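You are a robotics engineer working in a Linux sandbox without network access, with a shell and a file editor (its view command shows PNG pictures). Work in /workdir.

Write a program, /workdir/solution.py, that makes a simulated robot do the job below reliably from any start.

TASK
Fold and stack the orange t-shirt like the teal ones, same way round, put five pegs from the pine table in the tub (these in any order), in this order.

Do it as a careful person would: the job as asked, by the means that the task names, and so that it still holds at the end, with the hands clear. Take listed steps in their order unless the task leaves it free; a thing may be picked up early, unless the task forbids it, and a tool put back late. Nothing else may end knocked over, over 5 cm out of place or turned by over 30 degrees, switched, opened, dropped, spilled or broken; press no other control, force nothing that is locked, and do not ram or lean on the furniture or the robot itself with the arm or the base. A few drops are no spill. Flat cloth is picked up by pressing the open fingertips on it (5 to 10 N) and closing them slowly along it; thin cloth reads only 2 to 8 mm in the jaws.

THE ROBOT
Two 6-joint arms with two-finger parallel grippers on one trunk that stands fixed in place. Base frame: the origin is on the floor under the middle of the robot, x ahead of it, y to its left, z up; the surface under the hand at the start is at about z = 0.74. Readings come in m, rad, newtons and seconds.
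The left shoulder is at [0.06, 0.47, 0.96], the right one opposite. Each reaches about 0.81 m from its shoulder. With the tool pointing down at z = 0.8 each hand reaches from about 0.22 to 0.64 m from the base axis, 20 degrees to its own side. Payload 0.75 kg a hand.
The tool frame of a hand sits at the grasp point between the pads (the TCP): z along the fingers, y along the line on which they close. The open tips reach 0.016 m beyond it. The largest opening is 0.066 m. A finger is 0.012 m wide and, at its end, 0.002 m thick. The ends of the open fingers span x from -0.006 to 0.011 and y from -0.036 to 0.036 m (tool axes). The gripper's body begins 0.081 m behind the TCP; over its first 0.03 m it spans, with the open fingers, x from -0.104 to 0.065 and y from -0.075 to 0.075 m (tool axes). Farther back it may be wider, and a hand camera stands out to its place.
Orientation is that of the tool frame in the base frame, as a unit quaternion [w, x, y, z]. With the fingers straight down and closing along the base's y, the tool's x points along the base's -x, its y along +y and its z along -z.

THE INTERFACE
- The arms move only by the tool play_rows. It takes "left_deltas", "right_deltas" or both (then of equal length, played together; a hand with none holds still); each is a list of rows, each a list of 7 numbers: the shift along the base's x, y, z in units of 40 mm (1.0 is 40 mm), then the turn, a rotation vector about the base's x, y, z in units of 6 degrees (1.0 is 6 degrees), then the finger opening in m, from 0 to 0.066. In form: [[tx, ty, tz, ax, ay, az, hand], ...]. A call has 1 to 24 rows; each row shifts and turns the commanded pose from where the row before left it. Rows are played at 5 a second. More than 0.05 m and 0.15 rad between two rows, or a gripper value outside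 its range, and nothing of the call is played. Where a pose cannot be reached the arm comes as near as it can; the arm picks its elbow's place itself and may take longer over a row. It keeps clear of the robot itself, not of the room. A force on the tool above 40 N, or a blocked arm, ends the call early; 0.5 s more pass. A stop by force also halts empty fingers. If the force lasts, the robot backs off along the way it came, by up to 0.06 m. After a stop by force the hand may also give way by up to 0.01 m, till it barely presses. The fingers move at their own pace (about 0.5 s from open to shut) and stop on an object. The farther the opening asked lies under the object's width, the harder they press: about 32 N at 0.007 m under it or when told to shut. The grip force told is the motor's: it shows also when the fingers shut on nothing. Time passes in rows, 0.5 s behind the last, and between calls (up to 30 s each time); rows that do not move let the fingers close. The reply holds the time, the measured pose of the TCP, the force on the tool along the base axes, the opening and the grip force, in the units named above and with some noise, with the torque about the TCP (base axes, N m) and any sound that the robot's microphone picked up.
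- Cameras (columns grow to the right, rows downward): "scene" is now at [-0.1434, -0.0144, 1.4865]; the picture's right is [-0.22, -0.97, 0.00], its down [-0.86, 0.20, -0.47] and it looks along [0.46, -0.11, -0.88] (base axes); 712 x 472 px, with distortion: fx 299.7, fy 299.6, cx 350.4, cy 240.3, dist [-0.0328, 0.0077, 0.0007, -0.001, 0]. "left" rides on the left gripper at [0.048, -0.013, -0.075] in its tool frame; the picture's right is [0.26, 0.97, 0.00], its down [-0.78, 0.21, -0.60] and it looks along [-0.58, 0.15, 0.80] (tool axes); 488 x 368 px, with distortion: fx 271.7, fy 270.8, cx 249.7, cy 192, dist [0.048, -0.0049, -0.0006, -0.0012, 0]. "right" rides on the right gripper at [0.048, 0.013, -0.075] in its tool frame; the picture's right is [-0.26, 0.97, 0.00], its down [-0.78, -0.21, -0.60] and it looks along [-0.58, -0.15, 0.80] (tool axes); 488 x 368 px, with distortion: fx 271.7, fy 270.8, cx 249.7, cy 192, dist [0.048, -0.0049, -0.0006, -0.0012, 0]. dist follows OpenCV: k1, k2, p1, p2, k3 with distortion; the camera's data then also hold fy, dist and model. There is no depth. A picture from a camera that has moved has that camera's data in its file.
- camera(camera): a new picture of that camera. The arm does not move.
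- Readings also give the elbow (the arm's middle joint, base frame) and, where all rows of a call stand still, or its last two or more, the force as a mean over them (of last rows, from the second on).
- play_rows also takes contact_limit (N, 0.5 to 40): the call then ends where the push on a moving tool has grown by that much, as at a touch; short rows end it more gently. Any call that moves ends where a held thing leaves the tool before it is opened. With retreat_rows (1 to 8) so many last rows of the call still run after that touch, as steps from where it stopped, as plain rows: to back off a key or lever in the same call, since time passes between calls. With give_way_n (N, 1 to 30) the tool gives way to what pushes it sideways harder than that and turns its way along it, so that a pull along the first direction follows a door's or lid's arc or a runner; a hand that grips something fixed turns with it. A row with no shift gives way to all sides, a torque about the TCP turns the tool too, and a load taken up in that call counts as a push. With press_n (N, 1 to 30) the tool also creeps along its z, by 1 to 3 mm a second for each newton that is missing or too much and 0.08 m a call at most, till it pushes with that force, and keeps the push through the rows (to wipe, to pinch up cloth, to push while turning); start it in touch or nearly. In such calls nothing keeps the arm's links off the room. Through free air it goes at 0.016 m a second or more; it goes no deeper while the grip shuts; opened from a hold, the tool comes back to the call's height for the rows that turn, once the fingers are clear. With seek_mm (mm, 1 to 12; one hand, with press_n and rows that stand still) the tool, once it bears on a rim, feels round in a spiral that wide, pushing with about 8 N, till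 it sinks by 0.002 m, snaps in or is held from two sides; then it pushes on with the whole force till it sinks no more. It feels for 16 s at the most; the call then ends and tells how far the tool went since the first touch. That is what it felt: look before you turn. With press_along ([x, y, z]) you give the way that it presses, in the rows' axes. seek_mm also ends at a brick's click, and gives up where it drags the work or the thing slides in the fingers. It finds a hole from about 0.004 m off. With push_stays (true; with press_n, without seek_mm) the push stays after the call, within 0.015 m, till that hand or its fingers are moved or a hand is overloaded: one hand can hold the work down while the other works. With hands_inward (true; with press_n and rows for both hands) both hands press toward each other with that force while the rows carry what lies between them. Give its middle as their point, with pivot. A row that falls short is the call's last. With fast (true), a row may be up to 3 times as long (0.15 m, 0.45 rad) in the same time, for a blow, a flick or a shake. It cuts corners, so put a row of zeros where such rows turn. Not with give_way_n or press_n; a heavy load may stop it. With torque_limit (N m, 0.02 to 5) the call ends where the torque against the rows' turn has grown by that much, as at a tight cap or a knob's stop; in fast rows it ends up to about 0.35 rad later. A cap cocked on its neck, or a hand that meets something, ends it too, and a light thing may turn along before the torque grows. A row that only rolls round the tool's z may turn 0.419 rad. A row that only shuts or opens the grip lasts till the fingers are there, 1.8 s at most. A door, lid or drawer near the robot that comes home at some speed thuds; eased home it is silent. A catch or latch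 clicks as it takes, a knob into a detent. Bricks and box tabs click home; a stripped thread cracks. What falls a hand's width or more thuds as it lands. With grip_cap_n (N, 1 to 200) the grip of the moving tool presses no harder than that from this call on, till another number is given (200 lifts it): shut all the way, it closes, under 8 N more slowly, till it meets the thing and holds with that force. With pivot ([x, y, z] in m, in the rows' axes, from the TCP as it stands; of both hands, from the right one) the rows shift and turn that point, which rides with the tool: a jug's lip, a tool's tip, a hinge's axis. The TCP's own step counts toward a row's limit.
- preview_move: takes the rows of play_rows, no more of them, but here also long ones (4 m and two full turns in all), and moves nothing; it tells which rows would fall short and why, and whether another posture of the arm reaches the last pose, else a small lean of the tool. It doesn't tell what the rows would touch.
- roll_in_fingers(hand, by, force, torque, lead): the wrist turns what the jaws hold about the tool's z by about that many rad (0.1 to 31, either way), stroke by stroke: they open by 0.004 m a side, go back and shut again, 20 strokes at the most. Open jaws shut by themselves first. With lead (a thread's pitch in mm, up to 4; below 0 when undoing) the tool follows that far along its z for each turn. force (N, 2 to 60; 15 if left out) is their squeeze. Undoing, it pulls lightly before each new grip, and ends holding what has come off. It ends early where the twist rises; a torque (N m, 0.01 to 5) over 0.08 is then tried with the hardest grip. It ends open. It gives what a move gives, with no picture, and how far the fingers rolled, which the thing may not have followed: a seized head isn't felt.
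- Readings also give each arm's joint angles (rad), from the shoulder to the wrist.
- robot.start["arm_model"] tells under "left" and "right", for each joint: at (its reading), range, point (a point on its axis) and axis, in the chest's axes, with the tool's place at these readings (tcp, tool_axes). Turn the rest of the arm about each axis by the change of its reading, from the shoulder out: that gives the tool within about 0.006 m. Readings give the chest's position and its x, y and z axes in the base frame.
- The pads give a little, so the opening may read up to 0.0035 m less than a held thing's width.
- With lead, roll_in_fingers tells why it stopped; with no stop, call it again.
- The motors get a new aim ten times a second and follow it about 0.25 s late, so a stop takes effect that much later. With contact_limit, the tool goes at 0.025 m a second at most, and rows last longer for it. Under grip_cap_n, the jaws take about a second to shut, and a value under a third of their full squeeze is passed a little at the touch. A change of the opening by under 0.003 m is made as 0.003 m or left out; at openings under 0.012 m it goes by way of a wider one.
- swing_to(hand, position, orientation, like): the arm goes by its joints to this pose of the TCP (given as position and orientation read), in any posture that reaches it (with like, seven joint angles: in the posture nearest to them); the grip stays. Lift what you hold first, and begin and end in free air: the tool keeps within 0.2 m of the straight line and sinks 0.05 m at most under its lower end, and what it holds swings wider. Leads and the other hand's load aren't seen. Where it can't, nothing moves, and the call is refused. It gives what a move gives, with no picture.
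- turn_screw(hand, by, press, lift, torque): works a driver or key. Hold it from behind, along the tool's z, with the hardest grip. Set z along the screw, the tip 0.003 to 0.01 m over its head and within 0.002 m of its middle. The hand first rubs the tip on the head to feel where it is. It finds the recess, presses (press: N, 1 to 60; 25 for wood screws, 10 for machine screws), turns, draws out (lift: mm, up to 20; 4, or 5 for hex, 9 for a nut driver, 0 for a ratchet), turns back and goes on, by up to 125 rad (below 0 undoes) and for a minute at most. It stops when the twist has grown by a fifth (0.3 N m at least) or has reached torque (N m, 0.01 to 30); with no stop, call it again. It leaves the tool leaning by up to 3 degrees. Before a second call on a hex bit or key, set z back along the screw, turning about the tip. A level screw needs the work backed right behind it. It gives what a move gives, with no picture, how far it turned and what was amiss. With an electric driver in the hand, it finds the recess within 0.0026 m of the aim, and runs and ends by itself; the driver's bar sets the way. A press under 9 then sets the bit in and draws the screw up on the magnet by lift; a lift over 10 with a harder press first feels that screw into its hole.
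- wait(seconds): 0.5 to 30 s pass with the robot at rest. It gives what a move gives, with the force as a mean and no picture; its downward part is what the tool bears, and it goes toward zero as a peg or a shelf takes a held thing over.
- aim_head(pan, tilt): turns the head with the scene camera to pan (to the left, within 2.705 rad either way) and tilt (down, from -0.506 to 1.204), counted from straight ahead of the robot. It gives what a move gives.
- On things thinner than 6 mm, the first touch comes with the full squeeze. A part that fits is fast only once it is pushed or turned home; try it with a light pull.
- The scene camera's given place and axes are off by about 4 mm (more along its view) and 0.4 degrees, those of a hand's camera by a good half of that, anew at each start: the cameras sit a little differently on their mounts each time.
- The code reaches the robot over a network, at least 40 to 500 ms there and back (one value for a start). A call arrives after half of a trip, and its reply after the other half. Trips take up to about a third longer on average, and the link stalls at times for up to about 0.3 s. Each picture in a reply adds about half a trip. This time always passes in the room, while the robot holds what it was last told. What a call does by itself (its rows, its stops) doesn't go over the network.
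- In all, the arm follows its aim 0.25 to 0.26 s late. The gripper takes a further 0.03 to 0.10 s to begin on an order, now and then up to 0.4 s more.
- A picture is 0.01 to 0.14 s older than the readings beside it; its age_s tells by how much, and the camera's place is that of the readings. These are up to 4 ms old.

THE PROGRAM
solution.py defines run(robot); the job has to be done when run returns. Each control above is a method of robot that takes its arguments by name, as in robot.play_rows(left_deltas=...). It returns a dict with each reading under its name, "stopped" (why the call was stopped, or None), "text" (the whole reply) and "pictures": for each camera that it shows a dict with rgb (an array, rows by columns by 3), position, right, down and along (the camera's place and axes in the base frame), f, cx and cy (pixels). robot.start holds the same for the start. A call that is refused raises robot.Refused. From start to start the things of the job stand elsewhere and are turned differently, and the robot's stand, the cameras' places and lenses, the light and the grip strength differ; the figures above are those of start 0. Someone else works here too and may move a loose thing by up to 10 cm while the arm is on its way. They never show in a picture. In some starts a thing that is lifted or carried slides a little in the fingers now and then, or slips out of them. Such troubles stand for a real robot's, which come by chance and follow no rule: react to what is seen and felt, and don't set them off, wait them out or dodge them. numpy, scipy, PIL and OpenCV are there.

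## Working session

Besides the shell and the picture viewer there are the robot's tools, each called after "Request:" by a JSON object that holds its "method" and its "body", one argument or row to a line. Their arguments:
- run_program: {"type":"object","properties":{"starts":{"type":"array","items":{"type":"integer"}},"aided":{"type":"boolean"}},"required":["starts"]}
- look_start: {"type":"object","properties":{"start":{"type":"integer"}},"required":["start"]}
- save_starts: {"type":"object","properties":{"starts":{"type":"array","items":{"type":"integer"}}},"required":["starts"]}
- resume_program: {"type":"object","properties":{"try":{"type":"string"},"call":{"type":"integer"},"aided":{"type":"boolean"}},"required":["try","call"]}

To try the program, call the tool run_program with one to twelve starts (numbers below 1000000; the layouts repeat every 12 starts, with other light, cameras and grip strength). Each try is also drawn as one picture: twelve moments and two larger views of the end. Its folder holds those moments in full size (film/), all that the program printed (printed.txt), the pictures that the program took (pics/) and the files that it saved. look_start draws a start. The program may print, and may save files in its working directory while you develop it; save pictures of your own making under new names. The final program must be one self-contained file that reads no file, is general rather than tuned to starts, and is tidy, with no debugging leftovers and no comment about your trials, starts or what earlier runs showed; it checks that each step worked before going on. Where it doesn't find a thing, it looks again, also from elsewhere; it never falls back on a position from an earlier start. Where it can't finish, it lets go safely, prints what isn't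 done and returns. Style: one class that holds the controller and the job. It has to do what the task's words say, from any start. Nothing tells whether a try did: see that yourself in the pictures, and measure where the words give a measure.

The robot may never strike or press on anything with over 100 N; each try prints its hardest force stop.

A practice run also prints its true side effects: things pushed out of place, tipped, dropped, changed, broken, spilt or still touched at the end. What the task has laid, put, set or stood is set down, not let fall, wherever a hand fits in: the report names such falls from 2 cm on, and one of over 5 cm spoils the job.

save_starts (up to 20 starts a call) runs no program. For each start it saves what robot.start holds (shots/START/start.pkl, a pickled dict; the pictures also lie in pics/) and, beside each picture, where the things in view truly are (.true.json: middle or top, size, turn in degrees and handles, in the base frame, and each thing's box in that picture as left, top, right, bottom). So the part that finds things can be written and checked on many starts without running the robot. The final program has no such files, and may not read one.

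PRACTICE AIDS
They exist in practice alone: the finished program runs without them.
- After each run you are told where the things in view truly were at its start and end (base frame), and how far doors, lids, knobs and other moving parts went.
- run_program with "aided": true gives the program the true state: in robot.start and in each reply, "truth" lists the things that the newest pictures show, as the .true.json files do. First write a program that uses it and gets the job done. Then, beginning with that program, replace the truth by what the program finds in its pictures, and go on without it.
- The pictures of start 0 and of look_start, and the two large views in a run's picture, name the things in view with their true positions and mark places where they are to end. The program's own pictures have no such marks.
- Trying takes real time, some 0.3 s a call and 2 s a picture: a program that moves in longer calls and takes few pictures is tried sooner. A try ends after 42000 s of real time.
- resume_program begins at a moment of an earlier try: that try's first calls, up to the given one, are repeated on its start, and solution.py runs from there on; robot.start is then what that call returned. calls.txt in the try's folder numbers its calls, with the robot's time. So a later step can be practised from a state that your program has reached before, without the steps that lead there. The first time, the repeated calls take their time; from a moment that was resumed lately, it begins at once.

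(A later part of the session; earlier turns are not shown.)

```bash
cd /workdir && ls && wc -l src/*.py && cat src/a_base.py
```

```text
carry.py
colstat.py
dev
dry.py
ed.py
ends.py
ev.py
flip.py
grips.py
hem.py
laid.py
land.py
lg.py
lib.py
mk.py
mont.py
pics
post.sh
pv.py
rep.py
rs.sh
runs
shots
side.py
sn.py
snaps.py
solution.py
src
start0
t1.py
t10.py
t2.py
t3.py
t4.py
t5.py
t6.py
t7.py
t8.py
t9.py
tub.py
  458 src/a_base.py
  393 src/b_shirt.py
  132 src/c_pegs.py
   13 src/v12.py
   11 src/v13.py
   14 src/v14.py
    8 src/v15.py
   10 src/v16.py
    8 src/v17.py
    7 src/v18.py
    9 src/v19.py
    7 src/v20.py
    7 src/vr.py
   73 src/z_dev.py
 1150 total
"""Fold the orange t-shirt, stack it on the teal pile, then put five pegs in the tub.

Points and directions on the table are complex numbers (x + iy in the base frame) and heights
count from the table top. A frame is (origin, direction); on the shirt the real axis runs from the
hem to the collar. A hand's pose is (fingertip position, rotation, opening).
"""
import re

import cv2
import numpy as np
from scipy.spatial.transform import Rotation

TABLE = 0.74
HANDS = ('left', 'right')
SIDE = {'left': 1, 'right': -1}
SHOULDER = {'left': 0.06 + 0.47j, 'right': 0.06 - 0.47j}
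SHOULDER_Z, UPPER_ARM, FOREARM, WRIST_TO_TIP, TCP_TO_TIP = 0.96, 0.3059, 0.2999, 0.2157, 0.016
OPEN, FINGER_WEDGE = 0.066, 0.37
# How far friction keeps the wrist, the elbow, the shoulder and the waist behind their commands (rad).
PLAY = np.array([0.01, 0.017, 0.017, 0.007])
# Where to look from: the head's pan and tilt, and places for the hands' cameras.
GAZES = ((-0.2, 0.92), (-0.55, 1.0), (0.25, 0.9))
LOOKOUTS = {'left': (0.3 + 0.15j, 0.3 + 0.4j, 0.6 + 0.3j), 'right': (0.42 - 0.2j, 0.42 - 0.55j)}
DOWN = Rotation.from_matrix(np.diag([-1.0, 1.0, -1.0]))

# The left half of the flat shirt's outline, from the middle of the hem to the middle of the neck.
HEM, ARMPIT, CUFF_LOW, CUFF_HIGH = 0.1665j, 0.268 + 0.1665j, 0.253 + 0.203j, 0.347 + 0.257j
SEAM, NECK_SIDE, NECK = 0.41 + 0.142j, 0.452 + 0.055j, 0.435 + 0j
FLAT = np.array([0, HEM, ARMPIT, CUFF_LOW, CUFF_HIGH, SEAM, NECK_SIDE, NECK])
# The folded shirt: half its width, its length, its far corner, and the height of the pile.
HALF_WIDTH, LENGTH, CORNER, PILE_TOP = 0.0945, 0.229, 0.433, 0.042
CREASE, MIDDLE = NECK_SIDE.real - LENGTH, NECK_SIDE.real - LENGTH / 2
# The left half of the outline with that side folded in, and with the hem folded up too.
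STRIP = np.array([0, 1j * HALF_WIDTH, CORNER + 1j * HALF_WIDTH, NECK_SIDE, NECK])
PACKET = STRIP + [CREASE, CREASE, 0, 0, 0]
# After so many centimetres of its way to the pile the folded shirt has turned over.
FLIPPED = 35
PEG_LENGTH, PEG_WIDTH, PEG_HEIGHT = 0.072, 0.022, 0.016
TUB_SIDE, TUB_HEIGHT = 0.11, 0.045
TUB = TUB_SIDE / 2 * np.array([-1 + 1j, 1 + 1j, 1 - 1j, -1 - 1j, -1 + 1j])


def unit(z):
    return z / np.abs(z)


def dot(a, b):
    return (a * np.conj(b)).real


def mirror(z, side):
    return np.real(z) + 1j * side * np.imag(z)


def place(frame, z):
    return frame[0] + frame[1] * z


def local(frame, z):
    return (z - frame[0]) / frame[1]


def xyz(z, height):
    return np.stack(np.broadcast_arrays(np.real(z), np.imag(z), TABLE + np.asarray(height)), -1)


def flat(point):
    return point[..., 0] + 1j * point[..., 1]


def tool(facing, lean=0j):
    """Fingers down and closing across `facing`, then tilted by |lean| rad to point along `lean`."""
    return (Rotation.from_rotvec([np.imag(lean), -np.real(lean), 0])
            * Rotation.from_euler('z', np.angle(facing)) * DOWN)


def posture(rotation):
    """The facing and the lean from which `tool` makes this rotation."""
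    fingers = rotation.apply([0, 0, 1])
    lean = flat(fingers) / np.sinc(np.arccos(min(1, -fingers[2])) / np.pi)
    return -flat((DOWN * tool(1, lean).inv() * rotation).apply([1, 0, 0])), lean


def joints(hand, tip, rotation):
    """Angles, places and axes of the wrist, the elbow, the shoulder and the waist for a pose."""
    shoulder, fingers = xyz(SHOULDER[hand], SHOULDER_Z - TABLE), rotation.apply([0, 0, 1])
    wrist = tip - WRIST_TO_TIP * fingers
    span, out = np.linalg.norm(wrist - shoulder), unit(flat(wrist - shoulder))
    bend = np.arccos(min(1, (UPPER_ARM ** 2 + span ** 2 - FOREARM ** 2) / (2 * UPPER_ARM * span)))
    pitch = np.arccos((wrist - shoulder)[2] / span) - bend
    elbow = shoulder + UPPER_ARM * np.array([out.real * np.sin(pitch), out.imag * np.sin(pitch), np.cos(pitch)])
    hinge, level = np.cross(wrist - elbow, fingers), [-out.imag, out.real, 0]
    angles = [np.arctan2(np.linalg.norm(hinge), (wrist - elbow) @ fingers), 2 * bend, pitch, np.angle(out)]
    axes = [hinge / (np.linalg.norm(hinge) + 1e-3), level, level, [0, 0, 1]]
    return np.array(angles), [wrist, elbow, shoulder, shoulder], np.array(axes)


def between(hand, a, b, f):
    """The pose at a share of the way between two others; the wrist never turns through its stop."""
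    yaws, leans = [], []
    for tip, rotation, _ in (a, b):
        (facing, lean), outward = posture(rotation), flat(tip) - SHOULDER[hand]
        yaws.append(np.angle(outward) + np.angle(facing / outward))
        leans.append(lean)
    return a[0] + f * (b[0] - a[0]), tool(np.exp(1j * np.dot(yaws, [1 - f, f])), np.dot(leans, [1 - f, f])), b[2]


def border(corners, step=0.012):
    """Points along a line of corners, with the normals to its left."""
    points, normals = [], []
    for a, b in zip(corners[:-1], corners[1:]):
        n = max(1, int(abs(b - a) / step))
        points += [a + (b - a) * (k + 0.5) / n for k in range(n)]
        normals += [1j * unit(b - a)] * n
    return np.array(points), np.array(normals)


def both_sides(left, right=None):
    """The whole outline from its left half and its right half (given as on the left)."""
    return np.r_[left, np.conj(left if right is None else right)[-2::-1]]


def half(corners, side):
    """A piece of the left outline, or the same piece of the right one."""
    return mirror(np.array(corners), side)[::side]


def packet_slack(points, normals):
    """A folded shirt may be wider and longer than it should."""
    return [np.abs(normals.imag) > 0.99, np.abs(normals.imag) < 0.99]


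class Job:
    def __init__(self, robot):
        self.robot = robot
        self.state = robot.start
        self.command = {hand: (*self.measured(hand), OPEN) for hand in HANDS}
        self.sent = dict(self.command)
        self.lead = {hand: np.zeros(4) for hand in HANDS}
        self.wood, self.gaze, self.adrift = {}, None, set()
        for camera, picture in robot.start['pictures'].items():
            self.develop(camera, picture)

    # ------------------------------------------------------------------ arms

    def measured(self, hand):
        w, x, y, z = self.state[hand + '_orientation']
        rotation = Rotation.from_quat([x, y, z, w])
        return self.state[hand + '_position'] + rotation.apply([0, 0, TCP_TO_TIP]), rotation

    def lag(self, hand):
        """How far the soft arm has stayed behind its command."""
        return self.command[hand][0] - self.measured(hand)[0]

    def opening(self, hand):
        return self.state[hand + '_opening']

    def shifted(self, hand, by=0j, up=0.0, opening=None):
        tip, rotation, now = self.command[hand]
        return tip + [np.real(by), np.imag(by), up], rotation, now if opening is None else opening

    @staticmethod
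    def reaches(hand, tip, rotation):
        wrist, elbow, shoulder, _ = joints(hand, tip, rotation)[0]
        return wrist < 2.12 and elbow > 0.62 and shoulder < 1.38

    def lean_for(self, hand, point, heights, lean=0j, along=None):
        """`lean`, with as much added outward (or along a given line) as the arm needs to get there."""
        outward = unit(point - SHOULDER[hand])
        way = outward if along is None else along * np.sign(dot(along, outward))
        for _ in range(90):
            rotation = tool(1, lean)
            if all(self.reaches(hand, xyz(point, h), rotation) for h in heights):
                break
            lean = lean + 0.02 * way
            lean *= min(1, 0.85 / max(abs(lean), 1e-6))
        return lean

    def aim(self, hand, point, height, facing, opening, lean=0j):
        lean = self.lean_for(hand, point, (height, height - 0.012), lean)
        return xyz(point, height), tool(facing, lean), opening

    def steps(self, paths, step):
        """Cuts the hands' ways through their poses into rows that they take together.

        A row holds for each hand the pose wanted, the pose to send and the joints' lead: each joint
        is sent ahead, the way it moves, by as much as its friction will hold it back.
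        """
        def advance(hand, state, pose):
            angles, pivots, axes = joints(hand, *pose[:2])
            lead = np.clip(state[2] + 3 * (angles - joints(hand, *state[0][:2])[0]), -PLAY, PLAY)
            tip, rotation, opening = pose
            for pivot, turn in zip(pivots, Rotation.from_rotvec(axes * lead[:, None])):
                tip, rotation = pivot + turn.apply(tip - pivot), turn * rotation
            return pose, (tip, rotation, opening), lead

        def short_enough(a, b):
            return (np.linalg.norm(b[0][0] - a[0][0]) <= step + 1e-6 and np.linalg.norm(b[1][0] - a[1][0]) < 0.047
                    and (b[1][1] * a[1][1].inv()).magnitude() < 0.148)

        rows = [{hand: (self.command[hand], self.sent[hand], self.lead[hand]) for hand in paths}]
        for poses in zip(*paths.values()):
            first, done, stride = rows[-1], 0.0, 1.0
            while done < 1:
                f = min(1.0, done + stride)
                row = {hand: advance(hand, rows[-1][hand], between(hand, first[hand][0], pose, f))
                       for hand, pose in zip(paths, poses)}
                if stride < 1e-3 or all(short_enough(rows[-1][hand], row[hand]) for hand in paths):
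                    rows.append(row)
                    done, stride = f, stride * 1.4
                else:
                    stride *= 0.8
        return rows[1:]

    def deltas(self, paths):
        arguments = {}
        for hand, path in paths.items():
            poses = [self.sent[hand], *path]
            tcp = [tip - rotation.apply([0, 0, TCP_TO_TIP]) for tip, rotation, _ in poses]
            arguments[hand + '_deltas'] = [
                np.r_[(tcp[k + 1] - tcp[k]) / 0.04, (pose[1] * poses[k][1].inv()).as_rotvec() / np.radians(6),
                      pose[2]].tolist() for k, pose in enumerate(path)]
        return arguments

    def move(self, paths, step=0.04, **options):
        """Takes the hands through their poses together. False if they didn't get to the end."""
        rows, misses = self.steps(paths, step), 0
        while rows and misses < 4:
            self.state = self.robot.play_rows(**self.deltas({h: [row[h][1] for row in rows[:24]] for h in paths}), **options)
            short = re.findall(r'(left|right) hand out of reach\D*(\d+)(?:.*?short by ([\d.]+) m)?', self.state['text'])
            played = min(24, len(rows), *(int(row) for _, row, _ in short))
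            for hand in paths:
                self.command[hand], self.sent[hand], self.lead[hand] = rows[played - 1][hand]
                if self.state['stopped']:
                    tip, rotation = self.measured(hand)
                    self.start_anew(hand, tip + [0, 0, 0.008], rotation)
            if self.state['stopped']:
                return False
            for hand, _, gap in short:
                tip, rotation, _ = self.sent[hand]
                back = self.measured(hand)[0] - tip
                self.start_anew(hand, tip + back * min(1, float(gap or 1) / np.linalg.norm(back)), rotation)
            rows, misses = rows[played:], misses + bool(short)
            if short:
                rows = self.steps({hand: [row[hand][0] for row in rows] for hand in paths}, step)
        return not rows

    def start_anew(self, hand, tip, rotation):
        """Takes this for the arm's command after a move that was cut short; `park` makes it exact again."""
        self.command[hand] = self.sent[hand] = (tip, rotation, self.command[hand][2])
        self.lead[hand] = np.zeros(4)
        self.adrift.add(hand)

    def go(self, hand, *poses, step=0.04, **options):
        return self.move({hand: poses}, step, **options)

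    def lifted(self, hand, height):
        """The hand's pose raised to this height, drawn in a little if the arm is stretched."""
        tip, rotation, opening = self.command[hand]
        point = flat(tip)
        while not self.reaches(hand, xyz(point, height), rotation) and abs(point - SHOULDER[hand]) > 0.3:
            point -= 0.005 * unit(point - SHOULDER[hand])
        return xyz(point, max(height, tip[2] - TABLE)), rotation, opening

    def park(self, *hands):
        rests = {hand: self.aim(hand, 0.26 + 0.48j * SIDE[hand], 0.28, 1, OPEN) for hand in hands}
        self.move({hand: [self.lifted(hand, 0.14), rest] for hand, rest in rests.items()
                   if not np.allclose(rest[0], self.command[hand][0])}, 0.045)
        for hand in self.adrift & set(hands):
            tip, rotation, _ = rests[hand]
            self.state = self.robot.swing_to(hand=hand, position=(tip - rotation.apply([0, 0, TCP_TO_TIP])).tolist(),
                                             orientation=np.roll(rotation.as_quat(), 1).tolist(),
                                             like=list(self.state[hand + '_joint angles']))
            self.start_anew(hand, tip, rotation)
            self.adrift.remove(hand)

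    def watch(self, hand, point, height, distance, facing=1):
        """A hand camera's picture of a place, from as nearly above as the arm can get."""
        side = SIDE[hand]
        for tilt in np.arange(0, 1.2, 0.04):
            rotation = tool(facing, facing * (-0.47 - 0.11j * side) + tilt * unit(point - SHOULDER[hand]))
            camera = xyz(point, height) - distance * rotation.apply([-0.45, 0.11 * side, 0.886])
            tip = camera - rotation.apply([0.048, -0.013 * side, -0.091])
            if self.reaches(hand, tip, rotation):
                break
        self.go(hand, self.lifted(hand, 0.14), (tip, rotation, OPEN), step=0.045)
        return self.photo(hand)

    @staticmethod
    def stiffness(hand, point):
        return 1400 * (0.47 / np.clip(abs(point - SHOULDER[hand]), 0.24, 0.6)) ** 1.5

    def press(self, targets, force):
        """Sets the fingertips down from just above: targets gives each hand's point and height."""
        self.move({hand: [(xyz(point, height + 0.002 - force / self.stiffness(hand, point)) + self.lag(hand) * [0.35, 0.35, 1],
                           *self.command[hand][1:])] for hand, (point, height) in targets.items()}, 0.012)
        for _ in range(4):
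            missing = {hand: force + 5 - self.state[hand + '_contact_force'][2] for hand in targets}
            deeper = {hand: min(need / self.stiffness(hand, targets[hand][0]), 0.006)
                      for hand, need in missing.items() if need > 3}
            if not deeper:
                break
            self.move({hand: [self.shifted(hand, up=-depth)] for hand, depth in deeper.items()})

    # ------------------------------------------------------------------ cameras

    def develop(self, camera, picture):
        """Adds 'tone': redness, blueness and brightness of each pixel against the bare table."""
        rgb = cv2.GaussianBlur(picture['rgb'].astype(np.float32), (0, 0), 0.6 if camera == 'scene' else 1.0) + 4
        red, blue, light = np.log(rgb[..., 0] / rgb[..., 1]), np.log(rgb[..., 2] / rgb[..., 1]), rgb.mean(-1)
        wood = (blue < -0.14) & (red > -0.05) & (red < 0.32) & (light > 0.4 * np.percentile(light, 90))
        if wood.mean() > 0.05:
            self.wood[camera] = [np.median(channel[wood]) for channel in (red, blue, light)]
        red0, blue0, light0 = self.wood.get(camera, (0.14, -0.29, np.percentile(light, 80)))
        return dict(picture, camera=camera, tone=np.dstack([red - red0, blue - blue0, light / light0]).astype(np.float32))

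    def photo(self, camera):
        return self.develop(camera, self.robot.camera(camera=camera)['pictures'][camera])

    @staticmethod
    def sample(view, points, height):
        """The tones that the picture shows at a 2-D array of table points; black where it has none."""
        ray = xyz(points, height) - view['position']
        depth = np.maximum(ray @ view['along'], 1e-3)
        x, y = ray @ view['right'] / depth, ray @ view['down'] / depth
        k1, k2, p1, p2, k3 = view['dist']
        r = np.minimum(x * x + y * y, 3)
        gain = 1 + r * (k1 + r * (k2 + r * k3))
        column = view['f'] * (x * gain + 2 * p1 * x * y + p2 * (r + 2 * x * x)) + view['cx']
        row = view['fy'] * (y * gain + p1 * (r + 2 * y * y) + 2 * p2 * x * y) + view['cy']
        tone = cv2.remap(view['tone'], column.astype(np.float32), row.astype(np.float32), cv2.INTER_LINEAR,
                         borderValue=(-0.15, 0.3, 0))
        return tone[..., 0], tone[..., 1], tone[..., 2]

    def colour(self, view, name, points, height):
        """How much each point has of that colour (1 is all of it), and whether anything hides it."""
        red, blue, light = self.sample(view, points, height)
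        amount = {'orange': red / 0.4,
                  'teal': np.minimum(-red / 0.66, (0.95 - blue) / 0.4),
                  'blue': np.minimum(blue - 0.25, -2.5 * red) / 0.6,
                  'white': np.minimum(np.minimum(blue / 0.27, (0.6 - blue) / 0.27), light / 1.1)}[name]
        hidden = (light < 0.12) | (light < 0.6) & (blue > 0.16) & (red > -0.35)
        return amount, hidden | (name == 'white') & (blue > 0.6)

    def edges(self, view, name, points, normals, height, reach):
        """How far along each normal the colour ends; NaN where no clear edge is seen."""
        pitch, clear = (0.001, 7) if view['camera'] == 'scene' else (0.0005, 8)
        t = np.arange(-reach - clear * pitch, reach + clear * pitch, pitch)
        amount, hidden = self.colour(view, name, points[:, None] + t * normals[:, None], np.reshape(height, (-1, 1)))
        found = np.full(len(points), np.nan)
        for i, (a, unseen) in enumerate(zip(amount, hidden)):
            drops = np.nonzero((a[clear:-clear - 1] >= 0.5) & (a[clear + 1:-clear] < 0.5))[0] + clear
            for k in sorted(drops, key=lambda j: abs(t[j])):
                if (a[k - clear:k - 3] > 0.6).all() and (a[k + 4:k + clear + 1] < 0.45).all() and not unseen[k + clear]:
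                    found[i] = t[k] + pitch * (a[k] - 0.5) / (a[k] - a[k + 1])
                    break
        return found

    @staticmethod
    def skyline(view, points, normals, low, high):
        """The height at which the camera sees an edge: its foot if it faces the camera, else its top."""
        toward = dot(normals, flat(np.array(view['position'])) - points) / (view['position'][2] - TABLE)
        return np.interp(toward, [-0.15, 0.15], [high, low])

    @staticmethod
    def solve(design, gaps, damping):
        weights = np.ones(len(gaps))
        for _ in range(8):
            x = np.linalg.solve((design.T * weights) @ design + np.diag(damping), (design.T * weights) @ gaps)
            weights = 1 / (1 + ((design @ x - gaps) / 0.003) ** 2)
        return x

    def fit(self, view, name, frame, corners, heights, slack=lambda points, normals: []):
        """Fits an outline to the picture. `slack` gives ways in which it may swell along its normals.

        Returns the frame, how far it swelled in each way, and the share of the outline that matched.
        """
        points, normals = border(corners)
        swell = np.reshape(slack(points, normals), (-1, len(points))).T.astype(float)
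        sizes, match = np.zeros(swell.shape[1]), 0.0
        for reach in (0.045, 0.03, 0.02, 0.012, 0.012):
            p, n = place(frame, points + normals * (swell @ sizes)), frame[1] * normals
            gaps = self.edges(view, name, p, n, self.skyline(view, p, n, *heights), reach)
            seen, centre = ~np.isnan(gaps), p.mean()
            if seen.sum() < 8:
                return frame, sizes, 0.0
            design = np.c_[n.real, n.imag, dot(1j * (p - centre), n), swell][seen]
            x = self.solve(design, gaps[seen], [0.05, 0.05, 5e-4] + [0.05] * len(sizes))
            turn = np.exp(1j * x[2])
            frame = (centre + x[0] + 1j * x[1] + (frame[0] - centre) * turn, frame[1] * turn)
            sizes, match = sizes + x[3:], (np.abs(design @ x - gaps[seen]) < 0.007).sum() / len(points)
        return frame, sizes, match

    def offset(self, view, name, points, normals, heights, reach=0.03):
        """How far these points of an edge lie from where they are expected, and the normals of those seen."""
        offset = 0j
        if not len(points):
            return offset, normals
        for span in (reach, reach / 2, 0.01):
            gaps = self.edges(view, name, points + offset, normals, self.skyline(view, points, normals, *heights), span)
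            seen = ~np.isnan(gaps)
            offset += complex(*self.solve(np.c_[normals.real, normals.imag][seen], gaps[seen], [0.2, 0.2]))
        return offset, normals[seen]

    def peek(self, hand, name, corners, heights):
        """How far a piece of outline near the fingers lies from where it is expected, or None."""
        offset, seen = self.offset(self.photo(hand), name, *border(corners, 0.005), heights)
        return offset if len(seen) >= 5 else None

    @staticmethod
    def grid(centre, half_x, half_y, pitch):
        """Table points as an image: rows run along x, columns along y."""
        return centre + np.arange(-half_x, half_x, pitch)[:, None] + 1j * np.arange(-half_y, half_y, pitch)

    def mask(self, view, name, points, height):
        """1 where the points have that colour, -1 where they have another, 0 where they are hidden."""
        amount, hidden = self.colour(view, name, points, height)
        return np.where(hidden, 0, np.where(amount > 0.5, 1, -1)).astype(np.float32)

    @staticmethod
    def search(mask, points, corners, turns, rim=0):
        """The frame that lays an outline best on the mask, and how well (1 at best).

        Colour within `rim` pixels around the outline counts against it.
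        """
        pitch = (points[1, 0] - points[0, 0]).real
        centre = complex(corners.real.max() + corners.real.min(), 0) / 2
        size = int(np.abs(corners - centre).max() / pitch) + rim + 2
        inside, outside = np.pad(mask, size), np.pad(np.maximum(mask, 0), size)
        best = (-np.inf, None)
        for direction in np.exp(1j * np.asarray(turns)):
            shape = (corners - centre) * direction / pitch + size * (1 + 1j)
            template = np.zeros((2 * size + 1,) * 2, np.float32)
            cv2.fillPoly(template, [np.round(np.c_[shape.imag, shape.real] * 16).astype(np.int32)], 1, shift=4)
            scores = cv2.matchTemplate(inside, template, cv2.TM_CCORR)
            if rim:
                ring = cv2.dilate(template, np.ones((2 * rim + 1,) * 2)) - template
                scores -= cv2.matchTemplate(outside, ring, cv2.TM_CCORR)
            _, score, _, (column, row) = cv2.minMaxLoc(scores / template.sum())
            if score > best[0]:
                best = (score, (points[row, column] - centre * direction, direction))
        return best[1], best[0]

    def survey(self, gaze=GAZES[0]):
        """A picture of the table with both hands out of the way."""
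        self.park(*HANDS)
        if gaze != self.gaze:
            self.state, self.gaze = self.robot.aim_head(pan=gaze[0], tilt=gaze[1]), gaze
        return self.photo('scene')

    def locate(self, what, hand, finder, *details):
        """Looks from one place after another till the finder sees its thing. Gives the picture too."""
        for place_to_look in GAZES + LOOKOUTS[hand]:
            view = self.survey(place_to_look) if place_to_look in GAZES else self.watch(hand, place_to_look, 0, 0.45)
            found = finder(view, *details)
            if found:
                return view, found
        raise RuntimeError(f'{what} could not be found')
```

```bash
cd /workdir && cat src/b_shirt.py
```

```text
    # ------------------------------------------------------------------ cloth handling

    def pinch(self, grips, force):
        """Presses open fingers on the cloth and shuts them. Returns where each hand found its place.

        A grip holds: point, height, facing, lean, width, anchor (the way to the finger that stays put,
        or 0) and outline with its heights (a piece of the cloth's edge to aim by). Without that edge
        in view, or with no cloth in the jaws, the hands come away again and the result is None.
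        """
        def above(grip, rise, offset=0j):
            return xyz(grip['point'] + offset, grip['height'] + rise), tool(grip['facing'], grip['lean']), grip['width']

        low = {hand: grip['heights'][1] - grip['height'] + 0.024 for hand, grip in grips.items()}
        if not self.move({hand: [self.aim(hand, g['point'], 0.15, g['facing'], g['width'], g['lean']),
                                 above(g, low[hand] + 0.04), above(g, low[hand])] for hand, g in grips.items()}):
            return None
        offsets = {hand: self.peek(hand, 'orange', g['outline'], g['heights']) for hand, g in grips.items()}
        if None in offsets.values():
            return None
        if max(map(abs, offsets.values())) > 0.004:
            self.move({hand: [above(g, low[hand] + 0.012, offsets[hand]), above(g, low[hand] - 0.004, offsets[hand])]
                       for hand, g in grips.items()})
        self.press({hand: (g['point'] + offsets[hand], g['height']) for hand, g in grips.items()}, force)
        paths = {}
        for hand, grip in grips.items():
            tip, rotation, width = self.command[hand]
            across = rotation.apply([0, width / 2, 0])
            across = np.r_[across[:2] * np.sign(dot(flat(across), grip['anchor'])), -abs(across[2])]
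            paths[hand] = [(tip + f * across, rotation, width * (1 - f) * (width * (1 - f) > 0.0124))
                           for f in (0.16, 0.32, 0.48, 0.64, 0.8, 0.92, 1, 1)]
        self.move(paths)
        for _ in range(2):
            self.move({hand: [self.shifted(hand, opening=width) for width in (self.opening(hand) + 0.0032, 0, 0)]
                       for hand in grips if self.state[hand + '_gripper_force'] < 16})
        self.move({hand: [self.shifted(hand, up=0.004 - self.lag(hand)[2])] * 2 for hand in grips})
        if self.holds_cloth(*grips):
            return offsets
        self.let_go(*grips)
        return None

    def holds_cloth(self, *hands):
        return min(map(self.opening, hands)) > 0.0008

    def let_go(self, *hands, opening=0.03):
        """Opens the fingers and draws them back along their length."""
        self.move({hand: [self.shifted(hand, opening=opening)] for hand in hands})
        paths = {}
        for hand in hands:
            tip, rotation, _ = self.command[hand]
            paths[hand] = [(tip - rotation.apply([0, 0, 0.06]), rotation, opening)]
        self.move(paths, 0.025)

    def slide(self, hand, start, goal, facing, width, height, force):
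        """Drags something over the table with the fingertips."""
        lean = self.lean_for(hand, max(start, goal, key=lambda z: abs(z - SHOULDER[hand])), (height - 0.02, 0.06))
        self.go(hand, self.aim(hand, start, 0.12, facing, width, lean),
                *[(xyz(start, height + rise), tool(facing, lean), width) for rise in (0.07, 0.035)])
        self.press({hand: (start, height)}, force)
        self.go(hand, self.shifted(hand, goal - flat(self.command[hand][0])), step=0.015)
        self.go(hand, self.lifted(hand, 0.07))

    # ------------------------------------------------------------------ finding the shirts

    def find(self, view, name, corners, heights, slack, near=None):
        """The frame and the swelling of an outline, sought on the whole table or near a frame; or None."""
        if near is None:
            turns, points = np.arange(-48, 49, 6), self.grid(0.52 - 0.15j, 0.36, 0.7, 0.006)
        else:
            middle = place(near, (corners.real.min() + corners.real.max()) / 2)
            turns, points = np.degrees(np.angle(near[1])) + np.arange(-28, 29, 4), self.grid(middle, 0.3, 0.3, 0.006)
        frame, cover = self.search(self.mask(view, name, points, np.mean(heights)), points, corners, np.radians(turns))
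        frame, sizes, match = self.fit(view, name, frame, corners, heights, slack)
        self.note(f'find {cover:.2f} {match:.2f}')
        return (frame, sizes) if cover > 0.4 and match > 0.25 else None

    def find_shirt(self, view, folded):
        """The shirt, of which the sides in `folded` are folded in."""
        def slack(points, normals):
            fold = np.any([normals.imag * side > 0.99 for side in (0, *folded)], axis=0)
            return [fold, fold * (1 - points.real / CORNER), (normals.real < -0.99) & (len(folded) == 2)]

        halves = [STRIP if side in folded else FLAT for side in (1, -1)]
        return self.find(view, 'orange', both_sides(*halves), (0.003, 0.008 if folded else 0.004), slack)

    def find_packet(self, view, near, base=0.0):
        return self.find(view, 'orange', both_sides(PACKET), (base + 0.008, base + 0.02), packet_slack, near)

    def find_pile(self, view, near=None):
        return self.find(view, 'teal', both_sides(PACKET), (0.008, 0.034), packet_slack, near)

    def see_shirt(self, folded):
        view, (frame, sizes) = self.locate('the orange shirt', 'right', self.find_shirt, folded)
        return view, frame, sizes

    # ------------------------------------------------------------------ folding the sides

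    def bring_shirt(self, folded, best_place):
        """Slides the shirt by its two ends till it lies where `best_place` wants it, and tells how it lies."""
        for attempt in range(4):
            view, frame, sizes = self.see_shirt(folded)
            goal = best_place(frame)
            ends = ((0.1, 0.38, 0.002), (0.36, 0.08, 0.008))[::-1 if local(frame, goal[0]).real > 0.005 else 1]
            self.note('goal', frame, goal)
            if attempt == 3 or all(abs(place(goal, at) - place(frame, at)) < 0.016 for at, _, _ in ends):
                return view, frame, sizes
            for at, pivot, height in ends:
                start, target = place(frame, at), place(goal, at)
                if abs(target - start) > 0.01:
                    self.slide('right', start, target, frame[1] * 1j, 0.02, height, 7)
                    direction = unit((target - place(frame, pivot)) / (at - pivot))
                    frame = (target - direction * at, direction)

    def edge_grip(self, frame, side, edge, inward, outline):
        """A grip just inside an edge of one side; the edge is given as if on the left."""
        V = self.V
        inward = frame[1] * mirror(inward, side)
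        point, facing = place(frame, mirror(edge, side)) + inward * (V['w'] / 2 + V['in']), inward * 1j * side
        return dict(point=point, height=0.002, facing=facing, width=V['w'], anchor=inward, heights=(0.003, 0.003),
                    lean=self.lean_for('right', point, (-0.015, 0.06), along=facing), outline=place(frame, half(outline, side)))

    def cuff_grip(self, frame, side):
        return self.edge_grip(frame, side, (CUFF_LOW + CUFF_HIGH) / 2, 0.5 - 0.866j, [0.2 + HEM, ARMPIT, CUFF_LOW, CUFF_HIGH])

    def stray_grip(self, view, frame, side):
        """A grip on cloth that still lies well outside the fold of that side, or None."""
        points = self.grid(0.23 + 1j * (HALF_WIDTH + 0.1), 0.23, 0.1, 0.004)
        outside = 0.004 * (self.mask(view, 'orange', place(frame, mirror(points, side)), 0.01) > 0).sum(axis=1)
        k = 6 + np.argmax(np.convolve(outside, np.ones(13), 'valid'))
        edge = points[k - 6:k + 7:3, 0] + 1j * outside[k - 6:k + 7:3]
        self.note(f'stray {side} u={edge[2].real:.2f} {outside[k - 3:k + 4].mean():.3f}')
        return self.edge_grip(frame, side, edge[2], -1j, edge) if outside[k - 3:k + 4].mean() > 0.032 else None

    def lay_over(self, frame, side, grip, force):
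        """Pinches an edge and lays it across that side's fold. False if it got no hold."""
        V = self.V
        offsets = self.pinch({'right': grip}, force)
        if offsets is None:
            return False
        held = local(frame, grip['point'] + grip['anchor'] * grip['width'] / 2)
        goal = place(frame, np.conj(held) + 2j * side * V['line'][side > 0] + V['du']) + offsets['right']
        start, over = flat(self.command['right'][0]), -1j * side * frame[1]
        top, end = V['H'][side > 0] * min(1, 0.4 + abs(goal - start) / 0.3), V['end'][side > 0]
        turn = np.angle(frame[1] ** 2 / grip['facing'] ** 2)
        if not self.go('right', (xyz(start, 0.018), self.command['right'][1], 0)) or not self.holds_cloth('right'):
            self.let_go('right')
            return False
        path = []
        for f in (0.05, 0.12, 0.2, 0.3, 0.42, 0.55, 0.7, 0.85, 1):
            point = start + (goal - start) * f + frame[1] * V['bow'][side > 0] * np.sin(np.pi * f)
            height = np.interp(f, [0, 0.12, 0.3, 0.55, 1], [0.018, 0.8 * top, top, top, end])
            path.append(self.aim('right', point, height, grip['facing'] * np.exp(1j * turn * f), 0,
                                 grip['lean'] * (1 - f) - over * V['lean'] * f))
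        if not self.go('right', *path, step=0.047):
            self.let_go('right')
            return True
        self.note('laid', frame)
        self.go('right', self.shifted('right', up=0.5 * np.clip(self.lag('right')[2], -0.012, 0.012), opening=V['ro']))
        sweep = V['sweep'] * over * np.exp(1j * side * V['sdir'])
        facing, height = grip['facing'] * np.exp(1j * turn), self.command['right'][0][2] - TABLE
        self.go('right', self.aim('right', goal + sweep, height + 0.002, facing, V['ro'], -over * V['lean']), step=0.02)
        self.go('right', *[self.aim('right', goal + sweep + over * on, height + rise, facing, width, -over * V['lean'])
                           for on, rise, width in ((0.008, 0.012, 0.03), (0.016, 0.024, 0.05), (0.02, 0.07, 0.05))], step=0.025)
        return True

    def fold_side(self, side, folded):
        """Folds one more side in, and then whatever is left lying outside its fold."""
        def cuff_in_reach(frame):
            for _ in range(40):
                if abs(self.cuff_grip(frame, side)['point'] - SHOULDER['right']) > 0.685:
                    frame = (frame[0] - (0.005 if frame[0].real > 0.255 else 0.005j), frame[1])
            return frame

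        _, frame, _ = self.bring_shirt(folded, cuff_in_reach)
        grip = self.cuff_grip(frame, side)
        for attempt in range(4):
            if self.lay_over(frame, side, grip, 9 + attempt):
                folded = folded | {side}
            view, frame, _ = self.see_shirt(folded)
            self.note('side', frame)
            grip = self.stray_grip(view, frame, side) if side in folded else self.cuff_grip(frame, side)
            if grip is None:
                return
        raise RuntimeError('a side of the shirt would not stay folded in')

    # ------------------------------------------------------------------ folding the hem up

    def hem_place(self, frame):
        """The nearest frame at which the left hand reaches both the hem and the place where it is laid."""
        direction = np.exp(1j * np.clip(np.angle(frame[1]), 0, 0.16))
        origin = place(frame, 0.36) - 0.36 * direction
        origin += direction * max(0, self.V['x0'] - place((origin, direction), 0.09j).real)
        for _ in range(60):
            laid = origin + direction * ((self.V['collar'] - origin.real) / direction.real - 0.045 + 0.07j)
            if abs(origin + direction * (0.03 + 0.07j) - SHOULDER['left']) < 0.645 and abs(laid - SHOULDER['left']) < 0.675:
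                break
            origin += 0.005j
        return origin, direction

    def hem_grip(self, frame, sizes, hand, inset):
        V, side, (wide, taper, longer) = self.V, SIDE[hand], sizes
        inward, corner = -1j * side * frame[1], -np.clip(longer, -0.02, 0.01) + 1j * (HALF_WIDTH + wide + taper)
        point = place(frame, mirror(corner + inset, side)) + inward * (V['hL'] - V['hw'] / 2)
        lean = self.lean_for(hand, point, (-0.01, 0.07), 0.44 * inward, along=inward)
        return dict(point=point, height=0.002 + V['hw'] / 2 * np.sin(abs(lean)), facing=frame[1], width=V['hw'], anchor=0j, lean=lean,
                    heights=(0.005, 0.01), outline=place(frame, half([corner.real + 0.02j, corner, corner + 0.07], side)))

    def fold_hem(self):
        """Both hands take the hem, draw the shirt nearer by it and lay it on the shoulders."""
        V = self.V
        for attempt in range(4):
            view, frame, sizes = self.bring_shirt({1, -1}, self.hem_place)
            self.note('strip', frame)
            grips = {hand: self.hem_grip(frame, sizes, hand, V['hu'] + 0.005 * attempt * (1 - 1j)) for hand in HANDS}
            offsets = self.pinch(grips, 9 + attempt)
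            if offsets is not None:
                if self.move({hand: [self.shifted(hand, 0.01 * frame[1], 0.03)] for hand in HANDS}, 0.02) and self.holds_cloth(*HANDS):
                    break
                self.let_go(*HANDS)
        else:
            raise RuntimeError('the hem could not be gripped')
        held = {hand: 1j * local(frame, grip['point']).imag + offsets[hand] / frame[1] for hand, grip in grips.items()}

        def carry(*stops):
            """A stop holds the place along the shirt, the height and how far the fingers point inward."""
            return self.move({hand: [(tip + np.clip(self.lag(hand), -0.02, 0.02) * V['comp'], rotation, 0) for tip, rotation, _ in (
                self.aim(hand, place(frame, u + held[hand]), height, frame[1], 0, -1j * SIDE[hand] * frame[1] * lean)
                for u, height, lean in stops)] for hand in HANDS}, 0.03)

        points, normals = border(both_sides(STRIP[1:] + [0.33 + 1j * sizes[0], 1j * sizes[0], 0, 0]), 0.005)
        points, normals = place(frame, points), frame[1] * normals
        points += normals * self.edges(view, 'orange', points, normals, 0.006, 0.025)
        known = ~np.isnan(points)
        back = (V['hx'] - frame[0].real) / frame[1].real
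        drawn = frame[1] * min(0, back + V['collar'] - V['hx'] - NECK.real)
        kept = carry((max(back, 0.01), 0.13, 0.55)) and carry((back, V['top'], V['tl']))
        drift, seen = self.offset(self.photo('scene'), 'orange', points[known] + drawn, normals[known], (0.006, 0.006), 0.04)
        self.note('top', (frame[0] + drawn, frame[1]), drift / frame[1], seen / frame[1])
        frame = (frame[0] + drawn + drift * (len(seen) >= 5) + 1j * V['hv'] * frame[1], frame[1])
        kept = kept and carry((0.215, 0.175, 0.5), (0.295, 0.12, 0.42), (0.35, 0.065, 0.38)) and carry((V['ue'] - 0.005 * attempt, 0.03, 0.38))
        if V['hs']:
            self.move({hand: [self.shifted(hand, opening=0.013)] for hand in HANDS})
            self.move({hand: [self.aim(hand, flat(self.command[hand][0]) + V['hs'] * frame[1], self.command[hand][0][2] - TABLE, frame[1], 0.013, -0.38j * SIDE[hand] * frame[1])] for hand in HANDS}, 0.02)
        self.let_go(*HANDS, opening=0.025)
        if not kept:
            print('The hem slipped before it was laid down.')
        return frame

    # ------------------------------------------------------------------ stacking

    def route(self, start, heading, pile, end):
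        """The crease's way, straight on and then round to the right onto the pile from behind.

        The shirt follows the hand like a trailer. Gives the hand's place and the shirt's heading
        for each centimetre.
        """
        V = self.V
        radius, trail = V['R'], V['trail']
        first = start + heading * (0.01 * FLIPPED - trail - 1j * radius)
        for straight in np.arange(V['straight'], 0.055, -0.01):
            second = end + pile[1] * (trail + straight + 1j * radius)
            if abs(second - SHOULDER['right']) + np.hypot(radius, trail) < V['reach']:
                break
        across = unit(second - first)
        away = heading * (across / heading) ** np.linspace(0, 1, 20)
        home = across * (-pile[1] / across) ** np.linspace(0, 1, 20)
        points = np.r_[start, first + away * (trail + 1j * radius), second + home * (trail + 1j * radius), end]
        gone = np.r_[0, np.cumsum(np.abs(np.diff(points)))]
        even = np.linspace(0, gone[-1], round(100 * gone[-1]) + 1)
        self.note(f'route straight {straight:.2f} across {gone[21]:.2f} total {gone[-1]:.2f}')
        return np.interp(even, gone, points), unit(np.interp(even, gone, np.r_[heading, away, home, -pile[1]]))

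    def sight_crease(self, name, frame, sizes, facing, heights):
        """How far from where it is expected the right hand finds a crease, looking down on each end of it."""
        corner, offsets = CREASE - sizes[1] + 1j * (HALF_WIDTH + sizes[0]), []
        self.go('right', self.lifted('right', 0.12))
        for side in (-1, 1):
            point = place(frame, mirror(corner + 0.012, side))
            self.go('right', *[self.aim('right', point, heights[1] + rise, facing, OPEN) for rise in (0.08, 0.035)], step=0.045)
            offsets.append(self.peek('right', name, place(frame, half([corner - 0.05j, corner, corner + 0.06], side)), heights))
        return np.mean([offset or 0j for offset in offsets])

    def grip_crease(self, frame, sizes, facing, base, attempt):
        """Pinches the middle of the crease and lifts it. Gives how far along `facing` from it the hand is, or None."""
        heights = (base + 0.008, base + 0.025)
        middle = CREASE - sizes[1] + 1j * (self.sight_crease('orange', frame, sizes, facing, heights) / frame[1]).imag
        point = place(frame, middle + 0.01 + 0.004 * attempt)
        grip = dict(point=point, height=base + 0.004, facing=facing, width=0.05, anchor=0j, heights=heights,
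                    lean=self.lean_for('right', point, (-0.015, 0.08)), outline=place(frame, middle + np.array([-0.06j, 0.06j])))
        if not self.pinch({'right': grip}, 10 + attempt):
            return None
        aside = dot(flat(self.measured('right')[0]) - point, facing)
        if self.go('right', self.lifted('right', base + 0.025), step=0.02) and self.holds_cloth('right'):
            return aside
        self.let_go('right')
        return None

    def tow(self, points, headings, start, end):
        """Draws the held crease along a stretch of its way. Gives how far it got.

        At first the fingers lean back, so that the crease's ends come over with its middle. At the
        pile the hand goes high, so that little of the shirt's weight drags on it.
        """
        V, last = self.V, len(points) - 1
        marks = np.r_[0, 4, 10, FLIPPED, FLIPPED + 8, last - np.r_[48, 36, 25, 13, 5, 3, 1, 0]]
        heights = 0.06, 0.085, 0.11, 0.11, V['uh'], V['uh'], 0.11, 0.11, 0.145, 0.145, 0.125, 0.09, 0.065
        for _ in range(3):
            lag = flat(np.clip(self.lag('right'), -0.01, 0.01))
            arrived = self.go('right', *[
                self.aim('right', points[k] + lag, np.interp(k, marks, heights), 1j * headings[k], 0,
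                         -headings[k] * np.interp(k, [0, 10, FLIPPED + 8], [0, 0.7, 0]))
                for k in range(start + 1, end + 1) if (end - k) % 3 == 0 or k > last - 6], step=0.047)
            if arrived:
                return end
            start += np.argmin(np.abs(points[start:end] - flat(self.command['right'][0])))
        return start

    def trailing(self, view, hitch, heading):
        """By what angle the collar end trails to the right of its heading, seen from the hand."""
        angles, radii = np.linspace(-1.1, 1.1, 111), np.arange(0.08, 0.25, 0.003)[:, None]
        cloth = self.mask(view, 'orange', hitch - heading * radii * np.exp(1j * angles), 0.01) > 0
        length = np.median((cloth * radii).max(axis=0)[np.abs(angles) < 0.45])
        band = (cloth & (np.abs(radii - length + 0.0225) < 0.0125)).sum(axis=0)
        self.note(f'trailing {np.degrees(band @ angles / max(1, band.sum())):.1f} length {length:.3f} n {band.sum()}')
        return band @ angles / band.sum() + self.V['a0'] if band.sum() > 200 else 0

    def haul(self, way, pile, offset, done):
        """Tows the shirt on from where it is, steering by the camera. Gives the way, the pile and how far it got."""
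        (points, headings), swerve, marks = way, np.zeros(len(way[0])), np.arange(len(way[0]))
        last = marks[-1]
        for until, gain in ((FLIPPED, 0), (last - 48, 0), (last - 33, self.V['K'][0]), (last - 24, self.V['K'][1]), (last, 0)):
            if until <= done:
                continue
            done = self.tow(points + 1j * headings * swerve, headings, done, until)
            if done in (last,) or done < until or not self.holds_cloth('right'):
                break
            view = self.photo('scene')
            self.note('carry')
            now = until == last - 48 and self.find_pile(view, pile)
            if now and abs(place(now[0], MIDDLE) - place(pile, MIDDLE)) > 0.02:
                share = np.clip((marks - done) / 15, 0, 1)
                points = points + share * (place(now[0], local(pile, points)) - points)
                headings, pile = headings * (now[0][1] / pile[1]) ** share, now[0]
            if gain:
                angle = self.trailing(view, flat(self.measured('right')[0]) - offset / 2, headings[done])
                against = np.clip(gain * (self.V['trail'] * angle - swerve[done]), -0.05, 0.05)
                self.note(f'steer {against:.3f}')
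                swerve = np.interp(marks, [done, done + 6, last - 16, last - 6], [swerve[done], against, against, 0])
        return (points, headings), pile, done

    def stack(self, frame):
        """Draws the folded shirt by its crease over itself, so that the collar comes up, and onto the pile."""
        V, done, base = self.V, 0, 0.0
        for attempt in range(4):
            view, (frame, sizes) = self.locate('the folded shirt', 'right', self.find_packet, frame, base)
            if not done:
                pile, pile_sizes = self.find_pile(view) or self.locate('the teal pile', 'right', self.find_pile)[1]
                self.note('packet', frame, pile)
                offset = self.sight_crease('teal', pile, pile_sizes, -1j * pile[1], (0.008, 0.034))
            heading = -frame[1] if done else frame[1]
            aside = self.grip_crease(frame, sizes, 1j * heading, base, attempt)
            if aside is None:
                continue
            if not done:
                end = place(pile, CREASE - sizes[1] - pile_sizes[1] + V['eu'] - 1j * aside) + offset
                self.note(f'aside {aside:.3f} end {local(pile, end):.3f}')
                way = self.route(flat(self.command['right'][0]), heading, pile, end)
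                self.go('right', self.shifted('right', up=0.035))
            way, pile, done = self.haul(way, pile, offset, done)
            kept = self.holds_cloth('right')
            self.let_go('right', opening=0.035)
            if kept and done == len(way[0]) - 1:
                return pile
            done = np.argmin(np.abs(way[0] - flat(self.command['right'][0])))
            if done <= 20:
                done = 0
            else:
                frame = (way[0][done] + CREASE * way[1][done], -way[1][done])
                base = PILE_TOP * (done > len(way[0]) - 100 * LENGTH)
        raise RuntimeError('the folded shirt could not be brought onto the pile')

    def check_stack(self, pile):
        frame, sizes, match = self.fit(self.survey(), 'orange', pile, both_sides(PACKET), (0.05, 0.058), packet_slack)
        error = local(pile, place(frame, MIDDLE)) - MIDDLE
        self.note(f'stacked {error:.3f} {np.round(sizes, 3)} {np.degrees(np.angle(frame[1] / pile[1])):.1f} {match:.2f}')
        self.note('end', pile)
        if match < 0.25 or abs(error) > 0.03:
            raise RuntimeError('the shirt does not lie square on the pile')

    def shirt(self):
        self.fold_side(-1, set())
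        self.fold_side(1, {-1})
        self.check_stack(self.stack(self.fold_hem()))
```

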